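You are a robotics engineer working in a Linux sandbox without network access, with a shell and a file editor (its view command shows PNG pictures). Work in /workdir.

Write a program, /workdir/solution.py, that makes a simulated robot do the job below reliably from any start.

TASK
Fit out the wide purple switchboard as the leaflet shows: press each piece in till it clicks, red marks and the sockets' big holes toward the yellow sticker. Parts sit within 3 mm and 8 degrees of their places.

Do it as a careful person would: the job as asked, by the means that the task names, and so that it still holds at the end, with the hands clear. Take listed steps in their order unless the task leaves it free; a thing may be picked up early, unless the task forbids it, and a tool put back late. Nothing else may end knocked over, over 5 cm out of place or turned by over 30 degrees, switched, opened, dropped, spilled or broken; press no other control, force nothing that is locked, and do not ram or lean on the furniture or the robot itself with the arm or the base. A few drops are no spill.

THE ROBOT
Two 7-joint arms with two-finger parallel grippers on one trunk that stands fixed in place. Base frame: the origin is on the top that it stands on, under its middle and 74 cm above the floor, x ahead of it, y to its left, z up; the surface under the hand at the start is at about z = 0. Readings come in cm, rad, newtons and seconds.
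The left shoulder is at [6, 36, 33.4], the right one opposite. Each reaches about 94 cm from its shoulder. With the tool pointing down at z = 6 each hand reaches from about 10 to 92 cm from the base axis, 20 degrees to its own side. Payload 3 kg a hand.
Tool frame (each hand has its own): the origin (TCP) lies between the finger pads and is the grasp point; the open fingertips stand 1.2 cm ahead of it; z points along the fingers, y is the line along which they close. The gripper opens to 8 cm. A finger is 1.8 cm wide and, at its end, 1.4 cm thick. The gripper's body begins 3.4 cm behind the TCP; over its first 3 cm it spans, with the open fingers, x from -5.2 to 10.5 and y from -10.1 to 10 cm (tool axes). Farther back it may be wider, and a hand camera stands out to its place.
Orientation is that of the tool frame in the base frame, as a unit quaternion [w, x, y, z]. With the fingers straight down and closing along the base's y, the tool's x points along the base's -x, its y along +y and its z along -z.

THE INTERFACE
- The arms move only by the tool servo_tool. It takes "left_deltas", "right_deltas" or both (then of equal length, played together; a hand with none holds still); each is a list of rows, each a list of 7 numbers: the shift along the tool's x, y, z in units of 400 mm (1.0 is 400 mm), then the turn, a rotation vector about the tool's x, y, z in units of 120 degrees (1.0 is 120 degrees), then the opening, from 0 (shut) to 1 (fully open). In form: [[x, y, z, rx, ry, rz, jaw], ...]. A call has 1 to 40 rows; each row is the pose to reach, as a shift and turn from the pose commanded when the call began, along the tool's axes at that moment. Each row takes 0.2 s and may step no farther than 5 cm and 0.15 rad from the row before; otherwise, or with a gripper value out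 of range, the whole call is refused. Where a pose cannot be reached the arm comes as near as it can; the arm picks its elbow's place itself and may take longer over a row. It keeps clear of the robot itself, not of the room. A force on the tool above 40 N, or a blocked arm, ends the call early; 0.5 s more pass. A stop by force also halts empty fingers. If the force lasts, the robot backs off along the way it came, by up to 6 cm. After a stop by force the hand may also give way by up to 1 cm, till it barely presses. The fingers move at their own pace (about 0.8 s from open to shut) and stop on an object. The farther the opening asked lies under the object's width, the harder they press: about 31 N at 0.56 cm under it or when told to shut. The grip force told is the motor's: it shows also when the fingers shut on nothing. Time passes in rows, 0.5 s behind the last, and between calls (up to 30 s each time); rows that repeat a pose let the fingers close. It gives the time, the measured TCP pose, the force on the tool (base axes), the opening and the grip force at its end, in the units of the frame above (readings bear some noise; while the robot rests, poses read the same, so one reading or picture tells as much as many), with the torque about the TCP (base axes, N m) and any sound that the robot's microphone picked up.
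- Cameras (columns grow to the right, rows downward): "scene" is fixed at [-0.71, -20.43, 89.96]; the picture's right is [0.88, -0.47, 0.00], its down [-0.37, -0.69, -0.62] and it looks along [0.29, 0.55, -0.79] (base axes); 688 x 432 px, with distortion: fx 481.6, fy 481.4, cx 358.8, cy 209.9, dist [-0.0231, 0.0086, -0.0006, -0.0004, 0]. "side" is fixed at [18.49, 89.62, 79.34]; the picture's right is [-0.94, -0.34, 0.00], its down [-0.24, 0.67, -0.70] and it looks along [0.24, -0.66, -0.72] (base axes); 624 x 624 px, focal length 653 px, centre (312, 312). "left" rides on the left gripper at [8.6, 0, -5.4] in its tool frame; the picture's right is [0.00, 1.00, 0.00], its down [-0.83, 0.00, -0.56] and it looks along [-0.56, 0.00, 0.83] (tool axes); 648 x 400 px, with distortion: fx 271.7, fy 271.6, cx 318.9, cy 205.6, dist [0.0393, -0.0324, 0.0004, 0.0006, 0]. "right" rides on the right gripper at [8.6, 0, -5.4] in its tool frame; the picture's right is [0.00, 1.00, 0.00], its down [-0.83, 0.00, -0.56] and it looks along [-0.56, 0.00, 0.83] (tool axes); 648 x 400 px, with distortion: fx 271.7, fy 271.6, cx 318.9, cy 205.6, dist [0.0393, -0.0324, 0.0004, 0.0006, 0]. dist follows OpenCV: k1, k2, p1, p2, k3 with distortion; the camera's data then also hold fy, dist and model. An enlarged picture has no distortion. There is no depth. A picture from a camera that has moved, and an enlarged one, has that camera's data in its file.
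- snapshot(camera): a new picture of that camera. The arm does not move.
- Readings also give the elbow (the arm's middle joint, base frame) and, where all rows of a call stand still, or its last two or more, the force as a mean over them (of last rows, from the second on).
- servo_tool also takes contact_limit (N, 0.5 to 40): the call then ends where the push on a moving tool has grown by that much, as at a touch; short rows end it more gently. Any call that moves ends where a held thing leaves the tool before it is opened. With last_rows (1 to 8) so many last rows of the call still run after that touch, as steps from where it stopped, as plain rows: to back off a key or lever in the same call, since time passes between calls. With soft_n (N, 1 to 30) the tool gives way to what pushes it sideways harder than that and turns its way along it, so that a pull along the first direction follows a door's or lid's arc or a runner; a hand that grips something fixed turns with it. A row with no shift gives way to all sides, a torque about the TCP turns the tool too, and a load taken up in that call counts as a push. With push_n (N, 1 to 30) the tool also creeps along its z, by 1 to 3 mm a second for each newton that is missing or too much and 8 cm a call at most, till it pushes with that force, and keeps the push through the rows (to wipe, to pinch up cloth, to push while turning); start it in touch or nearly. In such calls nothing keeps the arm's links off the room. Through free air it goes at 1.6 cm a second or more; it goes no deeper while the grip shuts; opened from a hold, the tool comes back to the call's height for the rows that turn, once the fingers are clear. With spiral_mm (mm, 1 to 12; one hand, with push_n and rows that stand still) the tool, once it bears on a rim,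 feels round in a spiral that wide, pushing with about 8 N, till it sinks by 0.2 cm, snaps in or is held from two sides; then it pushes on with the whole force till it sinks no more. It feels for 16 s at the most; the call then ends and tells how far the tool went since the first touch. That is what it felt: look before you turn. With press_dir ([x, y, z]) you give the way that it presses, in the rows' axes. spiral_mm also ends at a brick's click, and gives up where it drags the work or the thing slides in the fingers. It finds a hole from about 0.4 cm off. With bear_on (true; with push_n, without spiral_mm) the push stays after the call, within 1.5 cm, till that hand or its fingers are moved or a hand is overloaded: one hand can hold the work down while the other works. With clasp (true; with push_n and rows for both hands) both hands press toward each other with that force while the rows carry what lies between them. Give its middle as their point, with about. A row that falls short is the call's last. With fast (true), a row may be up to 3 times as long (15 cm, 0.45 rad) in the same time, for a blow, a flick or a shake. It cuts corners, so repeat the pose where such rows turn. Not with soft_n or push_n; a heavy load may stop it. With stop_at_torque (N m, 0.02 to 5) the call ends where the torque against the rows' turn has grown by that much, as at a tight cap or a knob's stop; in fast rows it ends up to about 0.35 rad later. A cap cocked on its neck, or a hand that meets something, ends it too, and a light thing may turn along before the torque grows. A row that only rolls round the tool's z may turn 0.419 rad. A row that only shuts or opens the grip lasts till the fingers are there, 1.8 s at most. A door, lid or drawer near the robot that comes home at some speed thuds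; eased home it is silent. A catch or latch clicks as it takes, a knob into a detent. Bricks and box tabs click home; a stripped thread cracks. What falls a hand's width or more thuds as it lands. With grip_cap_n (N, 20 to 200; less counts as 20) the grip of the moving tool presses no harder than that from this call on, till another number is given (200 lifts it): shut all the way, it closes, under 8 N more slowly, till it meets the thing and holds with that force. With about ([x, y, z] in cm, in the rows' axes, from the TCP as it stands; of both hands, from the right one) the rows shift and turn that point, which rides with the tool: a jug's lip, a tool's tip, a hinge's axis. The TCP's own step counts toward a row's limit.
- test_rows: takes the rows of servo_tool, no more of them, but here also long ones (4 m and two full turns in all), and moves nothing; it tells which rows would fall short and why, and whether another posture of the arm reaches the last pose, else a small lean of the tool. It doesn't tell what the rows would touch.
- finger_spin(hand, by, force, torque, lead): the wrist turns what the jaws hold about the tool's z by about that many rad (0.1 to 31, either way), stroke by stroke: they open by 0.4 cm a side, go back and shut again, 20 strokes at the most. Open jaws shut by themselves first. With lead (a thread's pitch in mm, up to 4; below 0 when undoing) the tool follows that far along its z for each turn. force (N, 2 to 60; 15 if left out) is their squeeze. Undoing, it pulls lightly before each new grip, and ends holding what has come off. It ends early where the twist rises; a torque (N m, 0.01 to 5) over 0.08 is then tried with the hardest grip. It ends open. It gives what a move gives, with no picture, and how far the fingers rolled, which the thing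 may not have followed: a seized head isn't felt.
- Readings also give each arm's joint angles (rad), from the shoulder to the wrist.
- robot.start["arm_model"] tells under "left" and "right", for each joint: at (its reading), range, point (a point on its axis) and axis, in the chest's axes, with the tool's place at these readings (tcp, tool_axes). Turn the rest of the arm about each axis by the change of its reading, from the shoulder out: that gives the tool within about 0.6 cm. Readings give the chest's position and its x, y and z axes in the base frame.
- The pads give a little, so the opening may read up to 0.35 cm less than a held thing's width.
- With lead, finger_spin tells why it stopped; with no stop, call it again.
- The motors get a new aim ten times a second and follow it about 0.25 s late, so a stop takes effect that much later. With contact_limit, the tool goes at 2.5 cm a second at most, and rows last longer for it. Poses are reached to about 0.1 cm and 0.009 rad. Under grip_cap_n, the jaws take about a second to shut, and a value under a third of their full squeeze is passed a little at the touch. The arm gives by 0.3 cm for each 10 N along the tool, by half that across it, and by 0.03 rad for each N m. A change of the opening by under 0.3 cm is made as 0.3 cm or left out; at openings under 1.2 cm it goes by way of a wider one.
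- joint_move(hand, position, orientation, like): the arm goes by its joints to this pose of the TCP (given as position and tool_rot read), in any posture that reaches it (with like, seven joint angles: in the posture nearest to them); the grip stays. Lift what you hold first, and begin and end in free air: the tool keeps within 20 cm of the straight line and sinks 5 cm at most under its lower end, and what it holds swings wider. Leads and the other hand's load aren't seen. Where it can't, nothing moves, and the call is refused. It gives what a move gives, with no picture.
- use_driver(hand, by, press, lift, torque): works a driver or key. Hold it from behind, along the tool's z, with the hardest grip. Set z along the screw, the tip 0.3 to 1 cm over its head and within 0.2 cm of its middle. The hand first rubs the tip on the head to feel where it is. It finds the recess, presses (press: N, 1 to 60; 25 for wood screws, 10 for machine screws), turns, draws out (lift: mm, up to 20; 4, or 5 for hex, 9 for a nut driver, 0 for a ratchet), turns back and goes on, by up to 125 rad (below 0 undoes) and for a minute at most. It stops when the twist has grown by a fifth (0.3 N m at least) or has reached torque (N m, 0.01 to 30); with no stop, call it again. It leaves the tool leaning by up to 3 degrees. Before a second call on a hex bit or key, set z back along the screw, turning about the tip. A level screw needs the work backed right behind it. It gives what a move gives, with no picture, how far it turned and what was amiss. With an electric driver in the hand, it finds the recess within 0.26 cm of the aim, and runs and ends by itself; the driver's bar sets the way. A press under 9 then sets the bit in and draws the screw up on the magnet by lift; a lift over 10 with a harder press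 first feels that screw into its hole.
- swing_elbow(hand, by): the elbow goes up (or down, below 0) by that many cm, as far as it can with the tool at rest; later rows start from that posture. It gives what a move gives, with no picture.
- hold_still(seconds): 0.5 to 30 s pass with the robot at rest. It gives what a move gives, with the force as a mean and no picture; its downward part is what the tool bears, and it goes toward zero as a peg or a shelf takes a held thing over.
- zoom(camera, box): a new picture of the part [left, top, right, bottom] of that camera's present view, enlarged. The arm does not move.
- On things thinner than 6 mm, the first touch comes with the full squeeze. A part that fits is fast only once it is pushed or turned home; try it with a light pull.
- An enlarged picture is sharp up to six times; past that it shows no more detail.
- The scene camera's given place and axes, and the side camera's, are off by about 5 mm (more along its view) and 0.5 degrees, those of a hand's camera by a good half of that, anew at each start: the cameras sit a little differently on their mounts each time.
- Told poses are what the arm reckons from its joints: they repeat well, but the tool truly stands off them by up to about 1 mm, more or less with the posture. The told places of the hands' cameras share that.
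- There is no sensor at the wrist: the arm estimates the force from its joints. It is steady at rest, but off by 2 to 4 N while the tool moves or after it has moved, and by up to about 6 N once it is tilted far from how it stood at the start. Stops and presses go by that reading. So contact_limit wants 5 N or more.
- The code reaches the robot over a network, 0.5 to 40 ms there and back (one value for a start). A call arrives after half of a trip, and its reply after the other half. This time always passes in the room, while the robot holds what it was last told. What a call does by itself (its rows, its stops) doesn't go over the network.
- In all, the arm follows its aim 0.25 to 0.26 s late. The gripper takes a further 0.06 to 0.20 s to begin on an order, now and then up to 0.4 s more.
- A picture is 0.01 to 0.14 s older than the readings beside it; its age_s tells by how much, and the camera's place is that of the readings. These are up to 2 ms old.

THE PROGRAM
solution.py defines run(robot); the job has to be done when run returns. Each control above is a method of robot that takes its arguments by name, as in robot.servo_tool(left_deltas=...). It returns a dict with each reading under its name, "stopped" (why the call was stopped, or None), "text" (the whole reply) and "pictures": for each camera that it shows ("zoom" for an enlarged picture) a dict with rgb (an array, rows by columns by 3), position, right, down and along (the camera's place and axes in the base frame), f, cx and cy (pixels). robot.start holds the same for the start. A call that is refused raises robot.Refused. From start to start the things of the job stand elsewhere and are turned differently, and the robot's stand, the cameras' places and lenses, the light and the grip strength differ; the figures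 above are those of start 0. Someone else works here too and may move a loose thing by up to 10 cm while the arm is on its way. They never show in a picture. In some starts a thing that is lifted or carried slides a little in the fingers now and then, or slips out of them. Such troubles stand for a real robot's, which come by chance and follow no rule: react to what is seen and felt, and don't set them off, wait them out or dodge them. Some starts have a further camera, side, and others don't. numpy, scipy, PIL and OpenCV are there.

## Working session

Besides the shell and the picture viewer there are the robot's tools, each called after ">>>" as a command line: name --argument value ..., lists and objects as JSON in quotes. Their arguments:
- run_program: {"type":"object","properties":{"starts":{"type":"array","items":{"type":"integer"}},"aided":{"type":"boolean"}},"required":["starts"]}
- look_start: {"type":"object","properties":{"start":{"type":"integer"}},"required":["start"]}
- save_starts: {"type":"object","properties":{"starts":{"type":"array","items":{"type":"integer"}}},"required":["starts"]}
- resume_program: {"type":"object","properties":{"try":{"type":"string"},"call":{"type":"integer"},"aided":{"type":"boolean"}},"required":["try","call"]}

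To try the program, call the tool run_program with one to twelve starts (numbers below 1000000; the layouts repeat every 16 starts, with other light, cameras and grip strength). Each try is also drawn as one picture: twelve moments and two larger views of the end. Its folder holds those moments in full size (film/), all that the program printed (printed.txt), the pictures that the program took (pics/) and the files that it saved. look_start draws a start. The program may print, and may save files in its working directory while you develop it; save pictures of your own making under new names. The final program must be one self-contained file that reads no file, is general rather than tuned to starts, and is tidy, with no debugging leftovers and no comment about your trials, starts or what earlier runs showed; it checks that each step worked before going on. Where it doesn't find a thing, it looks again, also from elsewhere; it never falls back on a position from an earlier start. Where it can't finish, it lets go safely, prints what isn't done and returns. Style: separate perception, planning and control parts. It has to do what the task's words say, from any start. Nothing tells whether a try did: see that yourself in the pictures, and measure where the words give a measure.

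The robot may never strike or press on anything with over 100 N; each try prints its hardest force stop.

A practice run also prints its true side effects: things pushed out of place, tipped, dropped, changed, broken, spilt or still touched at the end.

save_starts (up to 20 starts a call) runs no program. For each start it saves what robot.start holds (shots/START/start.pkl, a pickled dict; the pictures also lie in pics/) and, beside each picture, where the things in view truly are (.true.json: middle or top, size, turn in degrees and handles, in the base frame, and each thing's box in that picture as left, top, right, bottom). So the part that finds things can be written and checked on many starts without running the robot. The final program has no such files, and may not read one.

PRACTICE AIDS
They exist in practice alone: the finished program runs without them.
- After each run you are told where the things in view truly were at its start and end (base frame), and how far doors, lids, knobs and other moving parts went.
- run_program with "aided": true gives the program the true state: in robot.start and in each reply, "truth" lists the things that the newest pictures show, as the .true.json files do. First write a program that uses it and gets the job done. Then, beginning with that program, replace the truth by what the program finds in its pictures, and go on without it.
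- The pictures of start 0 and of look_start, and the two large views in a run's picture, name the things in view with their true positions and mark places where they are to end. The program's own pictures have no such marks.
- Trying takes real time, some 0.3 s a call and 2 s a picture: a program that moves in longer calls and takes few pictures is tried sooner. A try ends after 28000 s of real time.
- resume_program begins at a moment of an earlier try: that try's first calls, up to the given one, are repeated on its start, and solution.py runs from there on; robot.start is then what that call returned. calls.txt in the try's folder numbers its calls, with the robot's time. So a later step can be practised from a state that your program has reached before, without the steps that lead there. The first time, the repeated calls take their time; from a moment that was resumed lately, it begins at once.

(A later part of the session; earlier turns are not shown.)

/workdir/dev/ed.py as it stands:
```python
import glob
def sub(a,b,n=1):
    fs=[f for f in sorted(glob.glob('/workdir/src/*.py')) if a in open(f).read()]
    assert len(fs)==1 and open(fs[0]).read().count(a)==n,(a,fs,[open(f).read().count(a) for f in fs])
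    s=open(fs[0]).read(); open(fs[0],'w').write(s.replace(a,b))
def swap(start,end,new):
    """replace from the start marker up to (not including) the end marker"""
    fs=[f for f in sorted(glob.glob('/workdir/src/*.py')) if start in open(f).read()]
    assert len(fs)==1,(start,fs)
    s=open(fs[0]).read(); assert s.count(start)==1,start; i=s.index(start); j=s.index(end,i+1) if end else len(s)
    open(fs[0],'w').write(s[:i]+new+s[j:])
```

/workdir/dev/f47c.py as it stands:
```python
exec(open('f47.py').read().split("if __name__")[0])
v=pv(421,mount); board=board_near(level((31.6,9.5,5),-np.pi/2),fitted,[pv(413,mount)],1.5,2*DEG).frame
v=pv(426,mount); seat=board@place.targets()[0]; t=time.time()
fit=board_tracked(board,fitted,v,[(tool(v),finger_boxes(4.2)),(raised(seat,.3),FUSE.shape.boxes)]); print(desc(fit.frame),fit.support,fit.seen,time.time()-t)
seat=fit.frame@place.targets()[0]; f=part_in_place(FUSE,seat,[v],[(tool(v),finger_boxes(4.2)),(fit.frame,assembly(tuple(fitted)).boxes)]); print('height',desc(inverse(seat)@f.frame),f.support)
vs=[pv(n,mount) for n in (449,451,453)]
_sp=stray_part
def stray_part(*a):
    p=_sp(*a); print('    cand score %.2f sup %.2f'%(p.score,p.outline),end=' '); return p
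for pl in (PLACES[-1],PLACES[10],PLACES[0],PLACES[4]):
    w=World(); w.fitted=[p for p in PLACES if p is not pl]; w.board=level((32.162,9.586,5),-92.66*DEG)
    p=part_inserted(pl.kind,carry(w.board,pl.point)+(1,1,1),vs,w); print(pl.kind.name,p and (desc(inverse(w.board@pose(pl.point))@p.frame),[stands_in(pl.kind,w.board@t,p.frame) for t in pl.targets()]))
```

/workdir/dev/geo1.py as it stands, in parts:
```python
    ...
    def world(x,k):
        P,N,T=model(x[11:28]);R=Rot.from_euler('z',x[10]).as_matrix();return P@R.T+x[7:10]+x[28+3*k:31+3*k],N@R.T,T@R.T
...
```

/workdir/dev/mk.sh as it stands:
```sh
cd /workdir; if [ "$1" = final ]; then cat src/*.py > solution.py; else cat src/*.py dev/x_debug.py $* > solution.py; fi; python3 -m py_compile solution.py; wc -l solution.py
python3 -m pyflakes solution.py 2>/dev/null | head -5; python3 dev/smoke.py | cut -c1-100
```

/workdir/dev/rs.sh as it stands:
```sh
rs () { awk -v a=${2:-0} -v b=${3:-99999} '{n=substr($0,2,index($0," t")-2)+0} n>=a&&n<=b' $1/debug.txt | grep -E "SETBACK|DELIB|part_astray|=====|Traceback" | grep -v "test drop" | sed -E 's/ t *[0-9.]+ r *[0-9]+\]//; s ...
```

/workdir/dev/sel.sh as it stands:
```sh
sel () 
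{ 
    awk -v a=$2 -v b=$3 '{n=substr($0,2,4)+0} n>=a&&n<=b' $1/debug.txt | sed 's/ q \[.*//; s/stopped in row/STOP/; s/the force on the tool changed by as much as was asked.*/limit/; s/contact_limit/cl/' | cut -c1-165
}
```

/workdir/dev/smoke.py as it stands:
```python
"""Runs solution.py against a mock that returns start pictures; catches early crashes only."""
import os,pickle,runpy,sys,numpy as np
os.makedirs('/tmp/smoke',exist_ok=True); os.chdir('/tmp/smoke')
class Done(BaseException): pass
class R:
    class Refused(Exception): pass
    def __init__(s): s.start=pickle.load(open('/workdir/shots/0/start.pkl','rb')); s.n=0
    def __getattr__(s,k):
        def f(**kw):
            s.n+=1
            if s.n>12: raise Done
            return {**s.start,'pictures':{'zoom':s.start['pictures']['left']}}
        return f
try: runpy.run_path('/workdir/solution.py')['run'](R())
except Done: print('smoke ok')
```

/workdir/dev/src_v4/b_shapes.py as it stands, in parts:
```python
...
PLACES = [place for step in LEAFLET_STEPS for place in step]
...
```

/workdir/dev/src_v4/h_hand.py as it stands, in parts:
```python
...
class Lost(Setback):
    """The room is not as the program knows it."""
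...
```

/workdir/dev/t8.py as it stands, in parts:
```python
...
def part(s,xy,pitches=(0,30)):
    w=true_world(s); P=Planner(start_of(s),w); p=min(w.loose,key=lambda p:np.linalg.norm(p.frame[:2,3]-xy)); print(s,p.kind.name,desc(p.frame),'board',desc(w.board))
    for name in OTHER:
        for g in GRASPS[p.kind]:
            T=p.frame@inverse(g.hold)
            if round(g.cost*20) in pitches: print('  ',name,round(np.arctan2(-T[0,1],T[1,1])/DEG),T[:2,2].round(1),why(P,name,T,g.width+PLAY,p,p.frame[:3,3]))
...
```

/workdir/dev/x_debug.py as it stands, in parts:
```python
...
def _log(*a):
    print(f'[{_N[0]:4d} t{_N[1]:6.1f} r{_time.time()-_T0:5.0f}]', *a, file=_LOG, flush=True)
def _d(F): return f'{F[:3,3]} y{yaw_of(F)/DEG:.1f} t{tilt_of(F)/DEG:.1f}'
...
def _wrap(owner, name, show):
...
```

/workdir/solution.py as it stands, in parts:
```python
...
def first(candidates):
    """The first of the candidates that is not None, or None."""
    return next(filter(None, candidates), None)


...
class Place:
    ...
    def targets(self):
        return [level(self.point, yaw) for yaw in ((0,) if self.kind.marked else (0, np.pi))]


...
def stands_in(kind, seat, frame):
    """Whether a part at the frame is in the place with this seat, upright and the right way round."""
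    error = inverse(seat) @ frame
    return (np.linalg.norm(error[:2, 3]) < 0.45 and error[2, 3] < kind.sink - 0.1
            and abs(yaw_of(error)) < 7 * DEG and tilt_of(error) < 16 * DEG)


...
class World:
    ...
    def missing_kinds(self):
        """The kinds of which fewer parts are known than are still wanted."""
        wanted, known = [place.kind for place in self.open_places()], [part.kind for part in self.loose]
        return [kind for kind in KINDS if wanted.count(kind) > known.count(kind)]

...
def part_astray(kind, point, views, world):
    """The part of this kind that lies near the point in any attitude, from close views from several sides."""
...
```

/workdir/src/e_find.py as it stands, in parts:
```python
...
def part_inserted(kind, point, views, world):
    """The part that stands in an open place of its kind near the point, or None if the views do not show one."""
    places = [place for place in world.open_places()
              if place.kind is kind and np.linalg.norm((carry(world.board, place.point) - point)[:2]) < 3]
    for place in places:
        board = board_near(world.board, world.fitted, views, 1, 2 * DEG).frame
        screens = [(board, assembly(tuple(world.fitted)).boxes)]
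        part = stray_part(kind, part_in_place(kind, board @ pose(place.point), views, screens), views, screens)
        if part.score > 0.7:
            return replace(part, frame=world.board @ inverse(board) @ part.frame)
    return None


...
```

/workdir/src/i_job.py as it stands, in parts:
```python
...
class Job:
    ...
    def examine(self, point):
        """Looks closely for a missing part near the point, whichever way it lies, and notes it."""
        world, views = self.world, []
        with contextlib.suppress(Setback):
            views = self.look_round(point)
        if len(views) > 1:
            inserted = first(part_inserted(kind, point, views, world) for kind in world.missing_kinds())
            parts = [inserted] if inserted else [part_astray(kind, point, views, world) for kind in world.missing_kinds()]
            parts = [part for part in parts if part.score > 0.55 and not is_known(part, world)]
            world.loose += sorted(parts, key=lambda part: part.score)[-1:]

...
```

```bash
cd /workdir/dev; export OMP_NUM_THREADS=1; python3 - <<'E'
from ed import *
sub('''        if part.score > 0.7:
            return replace(part''','''        if part.score > 0.7 and any(stands_in(kind, board @ target, part.frame) for target in place.targets()):
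            return replace(part''')
sub('''            inserted = first(part_inserted(kind, point, views, world) for kind in world.missing_kinds())
            parts = [inserted] if inserted else [part_astray(kind, point, views, world) for kind in world.missing_kinds()]
''','''            parts = [part_inserted(kind, point, views, world) or part_astray(kind, point, views, world)
                     for kind in world.missing_kinds()]
''')
E
python3 f47c.py; cd ..; cat dev/x_drop2.py | head -40; bash dev/mk.sh final; awk 'length>120{print FILENAME": "FNR": "length}' solution.py
cd runs/047_start300006; cat printed.txt; cd ../047_start70002; cat printed.txt
```

```text
[ 0.096 -0.324 -0.76 ]
[32.377  9.763  4.774] yaw -92.65 tilt 0.15 0.9386983164503605 148.31433399915696 0.7667908668518066
height [-0.009  0.023 -0.004] yaw 0.80 tilt 0.45 0.9285714285714286
    cand score 0.96 sup 0.96 fuse ('[-0.005  0.024 -0.002] yaw 0.43 tilt 0.63', [np.True_, np.False_])
    cand score 0.24 sup 0.79 neon indicator None
    cand score 0.83 sup 0.83 socket ('[-0.034  0.008  0.014] yaw 0.60 tilt 2.23', [np.True_])
    cand score 0.22 sup 0.76 switch None

_R={'rng':None,'n':0,'mode':None}
_DROPS=7
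def _let_go(job,hand,move):
    _R['n']+=1; mode=_R['mode']; _R['mode']=None
    hand.jaw=min(hand.opening+.8,8)
    try: hand.play(hand.way(move,step=2))
    except Setback: pass
    hand.read(job.robot.hold_still(seconds=2)); _log('DELIBERATE',mode,_d(hand.tool))
    raise Slipped('test drop')
_take=Job.take; _travel=Job.travel; _come=Job.come_in
def _take2(self,hand,tr):
    if _R['rng'] is None: _R['rng']=np.random.default_rng(int(self.robot.start['right_position'][0]*100)+int(self.robot.start['pictures']['scene']['f']*100))
    g=_R['rng']; _R['mode']=None
    _take(self,hand,tr)
    p=.75 if tr.part.kind in (KNOB,FUSE,REGULATOR) else .3
    if not tr.part.stray and g.random()<p and (_R['n']<_DROPS-2 or tr.part.kind in (KNOB,FUSE) and _R['n']<_DROPS):
        _R['mode']=g.choice(['lift','mid','above','low'])
        if _R['mode']=='lift': _let_go(self,hand,pose(g.normal(size=3)*(2,2,.5))@hand.tool@pose(turn=turned(g.normal(size=3)*.15)))
def _travel2(self,hand,goal,transfer=None):
    g=_R['rng']
    if transfer and _R['mode']=='mid':
        mid=hand.posture+g.uniform(.3,.8)*(goal-hand.posture); ch=self.planner.chains[hand.name]
        try: _travel(self,hand,mid,transfer)
        except Slipped: raise
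        except Setback: pass
        d=unit((ch.forward(goal)[0][0][:3,3]-hand.tool[:3,3])*(1,1,0))
        _let_go(self,hand,pose(6*d)@hand.tool@pose(turn=turned(g.normal(size=3)*.15)))
    _travel(self,hand,goal,transfer)
    if transfer and _R['mode']=='above': _let_go(self,hand,pose(g.normal(size=3)*(1.5,1.5,0))@hand.tool@pose(turn=turned(g.normal(size=3)*.1)))
def _come2(self,hand,stop,end,limit=GENTLE):
    if _R['mode']=='low' and hand.holds():
        hand.way_out=[stop.hover,stop.above]; hand.move(stop.hover); _let_go(self,hand,pose(_R['rng'].normal(size=3)*(.3,.3,0)-Z*.5)@hand.tool)
    return _come(self,hand,stop,end,limit)
Job.take=_take2; Job.travel=_travel2; Job.come_in=_come2
2481 solution.py
Stopping: the left hand fell short.
Not fitted: socket, socket, regulator, fuse holder, switch, switch, switch, switch, switch, blank, n
Setback: a part slipped out of the right hand.
All parts are fitted.
Setback: the fingers met something beside the regulator.
All parts are fitted.
```

```bash
cd /workdir; export OMP_NUM_THREADS=1; cat > dev/x_lost.py <<'E'

_L={'pick':None}
_hip=Job.height_in_place
def _hip2(self,hand,tr):
    if _L['pick'] is None:
        g=np.random.default_rng(int(self.robot.start['pictures']['scene']['f']*100))
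        _L['pick']=[PLACES[i] for i in g.choice(11,3,replace=False)]+[PLACES[11+g.integers(2)]]
    h=_hip(self,hand,tr)
    if h<.06 and tr.place in _L['pick']:
        _L['pick'].remove(tr.place); _log('DELIBERATE forget',tr.place.kind.name); raise Lost('test forget')
    return h
Job.height_in_place=_hip2
_wrap(_G,'part_inserted',lambda r,kind,*a: f'part_astray INSERTED {kind.name} '+(f'{_d(r.frame)} {r.score:.2f}' if r else 'none'))
E
bash dev/mk.sh dev/x_lost.py
```

```text
2575 solution.py
Stopping: the left hand fell short.
Not fitted: socket, socket, regulator, fuse holder, switch, switch, switch, switch, switch, blank, n
```

>>> run_program --starts '[116,125,142,130]'

```text
start 116: the program ran to its end; ended at 1082 s after 572 calls; force stops 1, the hardest at 40 N; side effects: none; picture: runs/049_start116/film.png
truly, at the start (base frame, cm): wide purple switchboard middle [31.5, 9.5, 2.5], turned -90.0 degrees; clip-in switch middle [3.2, 23.2, 1.1], turned -168.0 degrees; clip-in switch middle [50.0, 36.6, 1.1], turned -64.0 degrees; clip-in switch middle [42.7, 24.4, 1.1], turned -173.0 degrees; clip-in switch middle [10.0, 17.3, 1.1], turned -171.0 degrees; clip-in switch middle [24.7, 34.3, 1.1], turned -142.0 degrees; clip-in blank middle [33.3, 33.2, 0.9], turned -75.0 degrees; neon indicator middle [44.9, -20.4, 1.1], turned -105.0 degrees; clip-in socket middle [14.3, -14.1, 0.8], turned 138.0 degrees; clip-in socket middle [27.4, -11.5, 0.8], turned -15.0 degrees; fan regulator middle [40.4, -10.0, 2.0], turned -105.0 degrees; fuse holder middle [30.5, -20.0, 0.9], turned 53.0 degrees; regulator knob middle [14.7, 7.0, 0.9], turned 34.0 degrees; blue fuse middle [20.2, 1.9, 1.4], turned 31.0 degrees; long side middle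 [45.0, 51.0, 2.0], turned -2.0 degrees; long side middle [45.0, 57.5, 2.0], turned 2.0 degrees
truly, at the end (base frame, cm): wide purple switchboard middle [32.5, 9.4, 2.5], turned -91.0 degrees; clip-in switch middle [28.4, 2.3, 4.7], turned -91.0 degrees; clip-in switch middle [28.5, 9.5, 4.7], turned -90.0 degrees; clip-in switch middle [28.6, 16.7, 4.7], turned -90.0 degrees; clip-in switch middle [28.5, 5.9, 4.7], turned -91.0 degrees; clip-in switch middle [28.5, 13.1, 4.7], turned -91.0 degrees; clip-in blank middle [28.4, -1.3, 4.5], turned -91.0 degrees; neon indicator middle [28.6, 20.3, 4.7], turned 90.0 degrees; clip-in socket middle [35.5, 7.6, 4.6], turned -91.0 degrees; clip-in socket middle [35.6, 14.5, 4.6], turned -90.0 degrees; fan regulator middle [35.4, 0.3, 4.6], turned -91.0 degrees; fuse holder middle [35.6, 20.2, 4.5], turned -91.0 degrees; regulator knob middle [35.4, 0.3, 6.3], turned -91.0 degrees; blue fuse middle [35.6, 20.2, 5.4], turned 89.0 degrees
All parts are fitted.

start 125: the program ran to its end; ended at 1245 s after 627 calls; force stops 1, the hardest at 40 N; side effects: none; picture: runs/049_start125/film.png
truly, at the start (base frame, cm): wide purple switchboard middle [30.4, 10.4, 2.5], turned -88.0 degrees; clip-in switch middle [30.6, 32.4, 1.1], turned -70.0 degrees; clip-in switch middle [14.3, 8.6, 1.1], turned -105.0 degrees; clip-in switch middle [12.6, 15.8, 1.1], turned 0.0 degrees; clip-in switch middle [39.7, 33.3, 1.1], turned -30.0 degrees; clip-in switch middle [19.8, 38.0, 1.1], turned 49.0 degrees; clip-in blank middle [12.2, 25.0, 0.9], turned -20.0 degrees; neon indicator middle [39.3, -21.1, 1.1], turned 166.0 degrees; clip-in socket middle [14.7, -23.5, 0.8], turned 138.0 degrees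; clip-in socket middle [11.6, -0.6, 0.8], turned 120.0 degrees; fan regulator middle [50.3, -13.8, 2.0], turned 7.0 degrees; fuse holder middle [4.7, -13.2, 0.9], turned 60.0 degrees; regulator knob middle [26.5, -13.7, 0.9], turned -115.0 degrees; blue fuse middle [19.4, -11.4, 1.4], turned -144.0 degrees; switchboard leaflet middle [54.9, 14.6, 13.3], turned -86.0 degrees; long side middle [45.0, 51.0, 2.0], turned -2.0 degrees
truly, at the end (base frame, cm): wide purple switchboard middle [31.2, 10.4, 2.5], turned -87.0 degrees; clip-in switch middle [26.9, 17.5, 4.7], turned -87.0 degrees; clip-in switch middle [27.1, 13.9, 4.7], turned -87.0 degrees; clip-in switch middle [27.4, 6.7, 4.7], turned -88.0 degrees; clip-in switch middle [27.2, 10.3, 4.7], turned -88.0 degrees; clip-in switch middle [27.6, 3.1, 4.7], turned -87.0 degrees; clip-in blank middle [27.7, -0.5, 4.5], turned 93.0 degrees; neon indicator middle [26.8, 21.1, 4.7], turned -88.0 degrees; clip-in socket middle [34.3, 8.8, 4.6], turned -87.0 degrees; clip-in socket middle [34.0, 15.7, 4.6], turned -88.0 degrees; fan regulator middle [34.6, 1.5, 4.6], turned -87.0 degrees; fuse holder middle [33.8, 21.4, 4.5], turned 92.0 degrees; regulator knob middle [34.6, 1.5, 6.3], turned -87.0 degrees; blue fuse middle [33.8, 21.4, 5.4], turned -87.0 degrees
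All parts are fitted.

start 142: the program ran to its end; ended at 1108 s after 563 calls; force stops 0; side effects: none; picture: runs/049_start142/film.png
truly, at the start (base frame, cm): wide purple switchboard middle [31.5, 9.5, 2.5], turned -90.0 degrees; clip-in switch middle [31.3, 34.1, 1.1], turned -178.0 degrees; clip-in switch middle [57.1, 38.0, 1.1], turned -105.0 degrees; clip-in switch middle [39.4, 29.4, 1.1], turned -107.0 degrees; clip-in switch middle [17.9, 27.9, 1.1], turned 46.0 degrees; clip-in switch middle [24.1, 36.7, 1.1], turned 72.0 degrees; clip-in blank middle [43.0, 22.7, 0.9], turned -177.0 degrees; neon indicator middle [41.9, -21.8, 1.1], turned 72.0 degrees; clip-in socket middle [17.2, -12.4, 0.8], turned -69.0 degrees; clip-in socket middle [34.1, -10.5, 0.8], turned 75.0 degrees; fan regulator middle [27.9, -19.8, 2.0], turned 144.0 degrees; fuse holder middle [41.7, -10.9, 0.9], turned -176.0 degrees; regulator knob middle [24.2, -12.1, 0.9], turned 15.0 degrees; blue fuse middle [14.7, -0.4, 1.4], turned -20.0 degrees; switchboard leaflet middle [56.9, 9.5, 13.3], turned -90.0 degrees; yellow lamp dome middle [39.0, -30.0, 2.9], turned -90.0 degrees
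truly, at the end (base frame, cm): wide purple switchboard middle [32.2, 9.5, 2.5], turned -90.0 degrees; clip-in switch middle [28.2, 13.1, 4.7], turned -90.0 degrees; clip-in switch middle [28.2, 2.3, 4.7], turned -90.0 degrees; clip-in switch middle [28.2, 16.7, 4.7], turned -90.0 degrees; clip-in switch middle [28.2, 9.5, 4.7], turned -90.0 degrees; clip-in switch middle [28.2, 5.9, 4.7], turned -90.0 degrees; clip-in blank middle [28.2, -1.3, 4.5], turned 90.0 degrees; neon indicator middle [28.2, 20.3, 4.7], turned 90.0 degrees; clip-in socket middle [35.2, 14.6, 4.6], turned -90.0 degrees; clip-in socket middle [35.2, 7.7, 4.6], turned -90.0 degrees; fan regulator middle [35.2, 0.4, 4.6], turned -90.0 degrees; fuse holder middle [35.2, 20.3, 4.5], turned -90.0 degrees; regulator knob middle [35.2, 0.4, 6.3], turned -90.0 degrees; blue fuse middle [35.2, 20.3, 5.4], turned -90.0 degrees
All parts are fitted.

start 130: the program ran to its end; ended at 1397 s after 621 calls; force stops 2, the hardest at 40 N; side effects: none; picture: runs/049_start130/film.png
truly, at the start (base frame, cm): wide purple switchboard middle [36.5, 34.5, 2.5], turned -90.0 degrees; clip-in switch middle [44.1, 54.4, 1.1], turned 28.0 degrees; clip-in switch middle [21.5, 52.8, 1.1], turned -78.0 degrees; clip-in switch middle [17.2, 59.2, 1.1], turned -71.0 degrees; clip-in switch middle [47.9, 39.9, 1.1], turned 7.0 degrees; clip-in switch middle [35.8, 59.9, 1.1], turned 131.0 degrees; clip-in blank middle [47.5, 62.4, 0.9], turned 97.0 degrees; neon indicator middle [17.4, 9.3, 1.1], turned -173.0 degrees; clip-in socket middle [22.1, 35.4, 0.8], turned -174.0 degrees; clip-in socket middle [33.4, 11.8, 0.8], turned -154.0 degrees; fan regulator middle [44.3, 12.4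, 2.0], turned 123.0 degrees; fuse holder middle [14.0, 21.3, 0.9], turned 159.0 degrees; regulator knob middle [20.8, 28.3, 0.9], turned 120.0 degrees; blue fuse middle [24.7, 47.5, 1.4], turned 1.0 degrees; yellow lamp dome middle [44.0, -5.0, 2.9], turned -90.0 degrees; switchboard leaflet middle [62.2, 33.9, 13.3], turned -90.0 degrees
truly, at the end (base frame, cm): wide purple switchboard middle [37.1, 35.2, 2.5], turned -90.0 degrees; clip-in switch middle [33.1, 35.2, 4.7], turned -90.0 degrees; clip-in switch middle [33.1, 38.8, 4.7], turned -90.0 degrees; clip-in switch middle [33.0, 28.0, 4.7], turned -90.0 degrees; clip-in switch middle [33.1, 42.4, 4.7], turned -90.0 degrees; clip-in switch middle [33.0, 31.6, 4.7], turned -91.0 degrees; clip-in blank middle [33.0, 24.4, 4.5], turned 90.0 degrees; neon indicator middle [33.1, 46.0, 4.7], turned 90.0 degrees; clip-in socket middle [40.0, 33.4, 4.6], turned -90.0 degrees; clip-in socket middle [40.1, 40.3, 4.6], turned -91.0 degrees; fan regulator middle [40.0, 26.1, 4.6], turned -90.0 degrees; fuse holder middle [40.1, 46.0, 4.5], turned -90.0 degrees; regulator knob middle [40.0, 26.1, 6.3], turned -89.0 degrees; blue fuse middle [40.2, 46.0, 5.4], turned 90.0 degrees
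All parts are fitted.
```

```bash
cd /workdir; bash dev/mk.sh final >/dev/null; cd runs; . ../dev/rs.sh; for s in 116 125 142 130; do echo == $s; rs 049_start$s | grep -v "test forget" | sed 's/part_inserted ~//' | cut -c1-135; done
```

```text
== 116
[ 64 DELIBERATE forget socket
[ 89  INSERTED socket [34.76 14.71 3.74] y-90.2 t1.8 0.93
[ 89 => socket right from [34.76 14.71 3.74] y-90.2 t1.8 cost 0.3 grasp 0.0 w 5.4 p0 r0 o0.0 sh0.0 PRESS
[ 176 => fuse holder right from [34.62 20.28 4.3 ] y-90.0 t0.5 cost 0.4 grasp 0.0 w 5.8 p0 r0 o0.0 sh0.0 PRESS
[ 190 DELIBERATE forget fuse holder
[ 216  INSERTED fuse holder [34.48 20.45 3.64] y-90.2 t1.0 0.85
[ 216 => fuse holder right from [34.48 20.45 3.64] y-90.2 t1.0 cost 1.0 grasp 0.0 w 5.8 p0 r0 o0.0 sh0.0 PRESS
[ 309 DELIBERATE forget switch
[ 333  INSERTED switch [28.47 9.48 3.65] y-90.4 t1.0 0.84
[ 333 => switch right from [28.47 9.48 3.65] y-90.4 t1.0 cost 0.6 grasp 0.0 w 5.8 p0 r0 o0.0 sh0.0 PRESS
[ 506 DELIBERATE forget knob
[ 530  INSERTED knob none
[ 530 ~ knob 4: [35.44 0.18 5.45] y-92.4 t1.2 score 0.95 sup 0.95
[ 530 => knob left from [35.44 0.18 5.45] y-92.4 t1.2 cost 0.2 grasp 0.0 w 2.6 p0 r0 o0.0 sh0.0 PRESS
== 125
[ 51 DELIBERATE forget socket
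[ 77  INSERTED socket [33.27 15.38 3.77] y-88.1 t0.8 0.84
[ 77 => socket right from [33.27 15.38 3.77] y-88.1 t0.8 cost 0.2 grasp 0.0 w 5.6 p0 r0 o0.0 sh0.0 PRESS
[ 190 => fuse holder right from [32.98 21.29 4.24] y92.0 t0.3 cost 0.4 grasp 0.0 w 5.8 p0 r0 o0.0 sh0.0 PRESS
[ 204 DELIBERATE forget fuse holder
[ 230  INSERTED fuse holder [33.06 21.33 3.66] y-87.7 t0.2 0.77
[ 230 => fuse holder right from [33.06 21.33 3.66] y-87.7 t0.2 cost 1.0 grasp 0.0 w 5.8 p0 r0 o0.0 sh0.0 PRESS
[ 408 !! something is in the way of the right hand
[ 430  INSERTED blank none
[ 430 ~ blank 3: [26.59 36.49 0. ] y-159.2 t0.0 score 0.99 sup 0.99
[ 496 DELIBERATE forget neon indicator
[ 521  INSERTED neon indicator [26.79 21.05 3.6 ] y-87.6 t0.1 0.88
[ 521 => neon indicator right from [26.79 21.05 3.6 ] y-87.6 t0.1 cost 1.1 grasp 0.0 w 5.8 p0 r0 o0.0 sh0.0 PRESS
[ 587 DELIBERATE forget fuse
[ 612  INSERTED fuse [33.79 21.27 4.01] y-87.3 t0.2 0.97
[ 612 => fuse right from [33.79 21.27 4.01] y-87.3 t0.2 cost 0.2 grasp 0.0 w 1.8 p0 r0 o0.0 sh0.0 PRESS
== 142
[ 66 DELIBERATE forget socket
[ 94  INSERTED socket [34.2 7.44 3.78] y-90.1 t0.4 0.83
[ 94 => socket right from [34.2 7.44 3.78] y-90.1 t0.4 cost 0.4 grasp 0.0 w 5.4 p0 r0 o0.0 sh0.0 PRESS
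[ 282 DELIBERATE forget switch
[ 309  INSERTED switch [27.79 5.88 3.64] y-90.2 t0.2 1.00
[ 309 => switch right from [27.79 5.88 3.64] y-90.2 t0.2 cost 0.6 grasp 0.0 w 5.8 p0 r0 o0.0 sh0.0 PRESS
[ 328 !! the switch has to be taken in another way
[ 386 DELIBERATE forget blank
[ 413  INSERTED blank [27.88 -1.45 3.66] y-90.0 t0.9 0.82
[ 413 => blank right from [27.88 -1.45 3.66] y-90.0 t0.9 cost 1.2 grasp 0.0 w 5.8 p0 r0 o0.0 sh0.0 PRESS
[ 493 DELIBERATE forget knob
[ 516  INSERTED knob none
[ 516 ~ knob 4: [35.13 0.4 5.44] y-90.9 t2.9 score 0.96 sup 0.96
[ 516 => knob left from [35.13 0.4 5.44] y-90.9 t2.9 cost 0.2 grasp 0.0 w 2.6 p0 r0 o0.0 sh0.0 PRESS
== 130
[ 67 DELIBERATE forget socket
[ 92  INSERTED socket [39.3 32.89 3.75] y-90.1 t0.4 0.85
[ 92 => socket right from [39.3 32.89 3.75] y-90.1 t0.4 cost 0.3 grasp 0.0 w 5.4 p0 r0 o0.0 sh0.0 PRESS
[ 287 DELIBERATE forget switch
[ 312  INSERTED switch [32.73 35. 3.66] y-90.2 t0.2 0.89
[ 312 => switch right from [32.73 35. 3.66] y-90.2 t0.2 cost 1.0 grasp 0.0 w 5.8 p0 r0 o0.0 sh0.0 PRESS
[ 448 DELIBERATE forget blank
[ 473  INSERTED blank [32.69 24.35 3.66] y-90.2 t0.2 0.86
[ 473 => blank right from [32.69 24.35 3.66] y-90.2 t0.2 cost 1.0 grasp 0.0 w 5.8 p0 r0 o0.0 sh0.0 PRESS
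[ 541 DELIBERATE forget knob
[ 565  INSERTED knob [39.75 26.21 5.51] y-91.8 t0.6 0.76
[ 565 => knob right from [39.75 26.21 5.51] y-91.8 t0.6 cost 0.3 grasp 0.0 w 2.6 p0 r0 o0.0 sh0.0 PRESS
```

```bash
cd /workdir/runs; . ../dev/sel.sh; sel 049_start125 392 412 | cut -c1-170; grep -n "=====.*blank" 049_start125/debug.txt | cut -c1-210;  grep -n "=====.*switch.*from \[ *[0-9]\.\|=====.*switch.*STAGE" 049_start116/debug.txt | cut -c1-210
```

```text
[ 392 t 757.4 r  907]       servo r 2  [27.29  2.95  8.83] F [ 0.6  2.1 -1.4] o 3.38  
[ 393 t 758.5 r  908]       servo r 1  [27.29  2.95  8.82] F [ 0.6  2.1 -1.5] o 6.39  
[ 394 t 758.5 r  909] board_tracked [31.01 10.38  4.92] y-88.0 t0.1 sup 0.91 n 163 (0.1s)
[ 394 t 758.5 r  909] part_in_place [27.25  3.04  3.58] y-87.5 t0.1 sup 1.00 n 40 (0.3s)
[ 394 t 758.5 r  909] height_in_place switch 0.010 (0.4s)
[ 395 t 760.3 r  910]       servo r 4  [27.26  3.1  14.07] F [ 0.1 -0.7 -1.8] o 6.39  
[ 395 t 760.3 r  925] next_transfer =========== blank (10.8, -4, -1.35) right from [12.23 24.88 -0.  ] y159.4 t0.0 cost 13.9 grasp 9.5 w 2.7 p-15 r-8 o-2.2 sh0.25 ST
[ 396 t 769.7 r  928]       joint l 0  [46.55 42.35 71.56] F [-0.3 -1.1  0. ] o 7.94  
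[ 397 t 773.2 r  930]       joint r 0  [16.78 17.79 15.72] F [ 1.1  0.1 -1.2] o 6.39  
[ 398 t 775.4 r  931]       joint r 0  [11.91 21.82 13.97] F [ 1.2  0.1 -3.1] o 6.39  
[ 399 t 775.4 r  932] review blank [12.21 24.92 -0.  ] y159.4 t0.0 (0.3s)
[ 400 t 776.6 r  932]       servo r 1  [11.92 21.8  13.96] F [ 1.   0.1 -3.2] o 4.5  
[ 401 t 780.9 r  934]       servo r 19 {'cl': 12} [11.8  21.9   5.13] F [ 0.5  0.9 -1.1] o 4.5  
[ 402 t 783.6 r  935]       servo r 11 {'cl': 12} [11.51 22.67  2.21] F [ 0.9  0.4 -1.1] o 4.5  
[ 403 t 784.7 r  936]       servo r 1  [11.5  22.67  2.22] F [ 0.9  0.4 -0.9] o 2.57  
[ 404 t 786.4 r  937]       servo r 6  [11.83 21.76 13.95] F [-0.5  2.2 -2.3] o 2.6  
[ 405 t 787.4 r  937]       joint r 0  [14.62 23.43 15.2 ] F [ 0.2  1.1 -2.4] o 2.57  
[ 406 t 790.1 r  939]       joint r 0  [23.5  36.24 15.69] F [ 0.1  2.2 -2.1] o 2.51  
[ 407 t 792.2 r  941]       joint r 0  [29.11 35.37 14.04] F [ 0.5  1.3 -2.6] o 2.51  
[ 408 t 796.7 r  944]       servo r 19 {'cl': 12} [29.23 35.31  6.01] F [ 0.5  2.5 -1.9] o 0.0 STOP 19 (right hand): limit
[ 408 t 796.7 r  944] !!!!!! SETBACK something is in the way of the right hand
[ 409 t 798.0 r  944]       servo r 4  [29.08 35.24 14.09] F [ 1.4  1.4 -1.8] o 0.0  
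[ 410 t 800.4 r  946]       joint r 0  [51.78 15.37 41.42] F [ 0.3  2.  -2.3] o 0.0  
[ 411 t 803.2 r  947]       joint r 0  [ 46.24 -42.24  71.96] F [ 0.9  1.3 -2.4] o 0.0  
[ 412 t 805.8 r  948]       joint l 0  [34.15 -6.22 42.74] F [ 0.8 -2.9 -1.5] o 7.94  
507:[ 395 t 760.3 r  925] next_transfer =========== blank (10.8, -4, -1.35) right from [12.23 24.88 -0.  ] y159.4 t0.0 cost 13.9 grasp 9.5 w 2.7 p-15 r-8 o-2.2 sh0.25 STAGE [27. 33.  0.] y-43.0 t0.0 (7.2s)
542:[ 430 t 846.0 r 1139] next_transfer =========== blank (10.8, -4, -1.35) right from [26.59 36.49  0.  ] y-159.2 t0.0 cost 4.5 grasp 0.0 w 5.8 p0 r0 o0.0 sh0.0 direct (0.7s)
427:[ 346 t 649.1 r 1015] next_transfer =========== switch (3.6, -4, -1.35) right from [10.2  17.36 -0.  ] y-171.4 t0.0 cost 3.5 grasp 0.0 w 2.7 p0 r0 o0.0 sh0.0 STAGE [ 33. -15.   0.] y-135.5 t0.0 (7.7s)
478:[ 387 t 730.5 r 1082] next_transfer =========== switch (7.2, -4, -1.35) right from [ 3.35 23.16 -0.  ] y-168.0 t0.0 cost 10.2 grasp 5.7 w 2.7 p-15 r-8 o-2.2 sh0.25 STAGE [ 33. -15.   0.] y-135.6 t0.0 (7.3s)
```

```bash
cd /workdir; export OMP_NUM_THREADS=1; bash dev/mk.sh final; cp solution.py dev/final_v5.py; rm -rf dev/src_v5; cp -r src dev/src_v5
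```

```text
2481 solution.py
Stopping: the left hand fell short.
Not fitted: socket, socket, regulator, fuse holder, switch, switch, switch, switch, switch, blank, n
```

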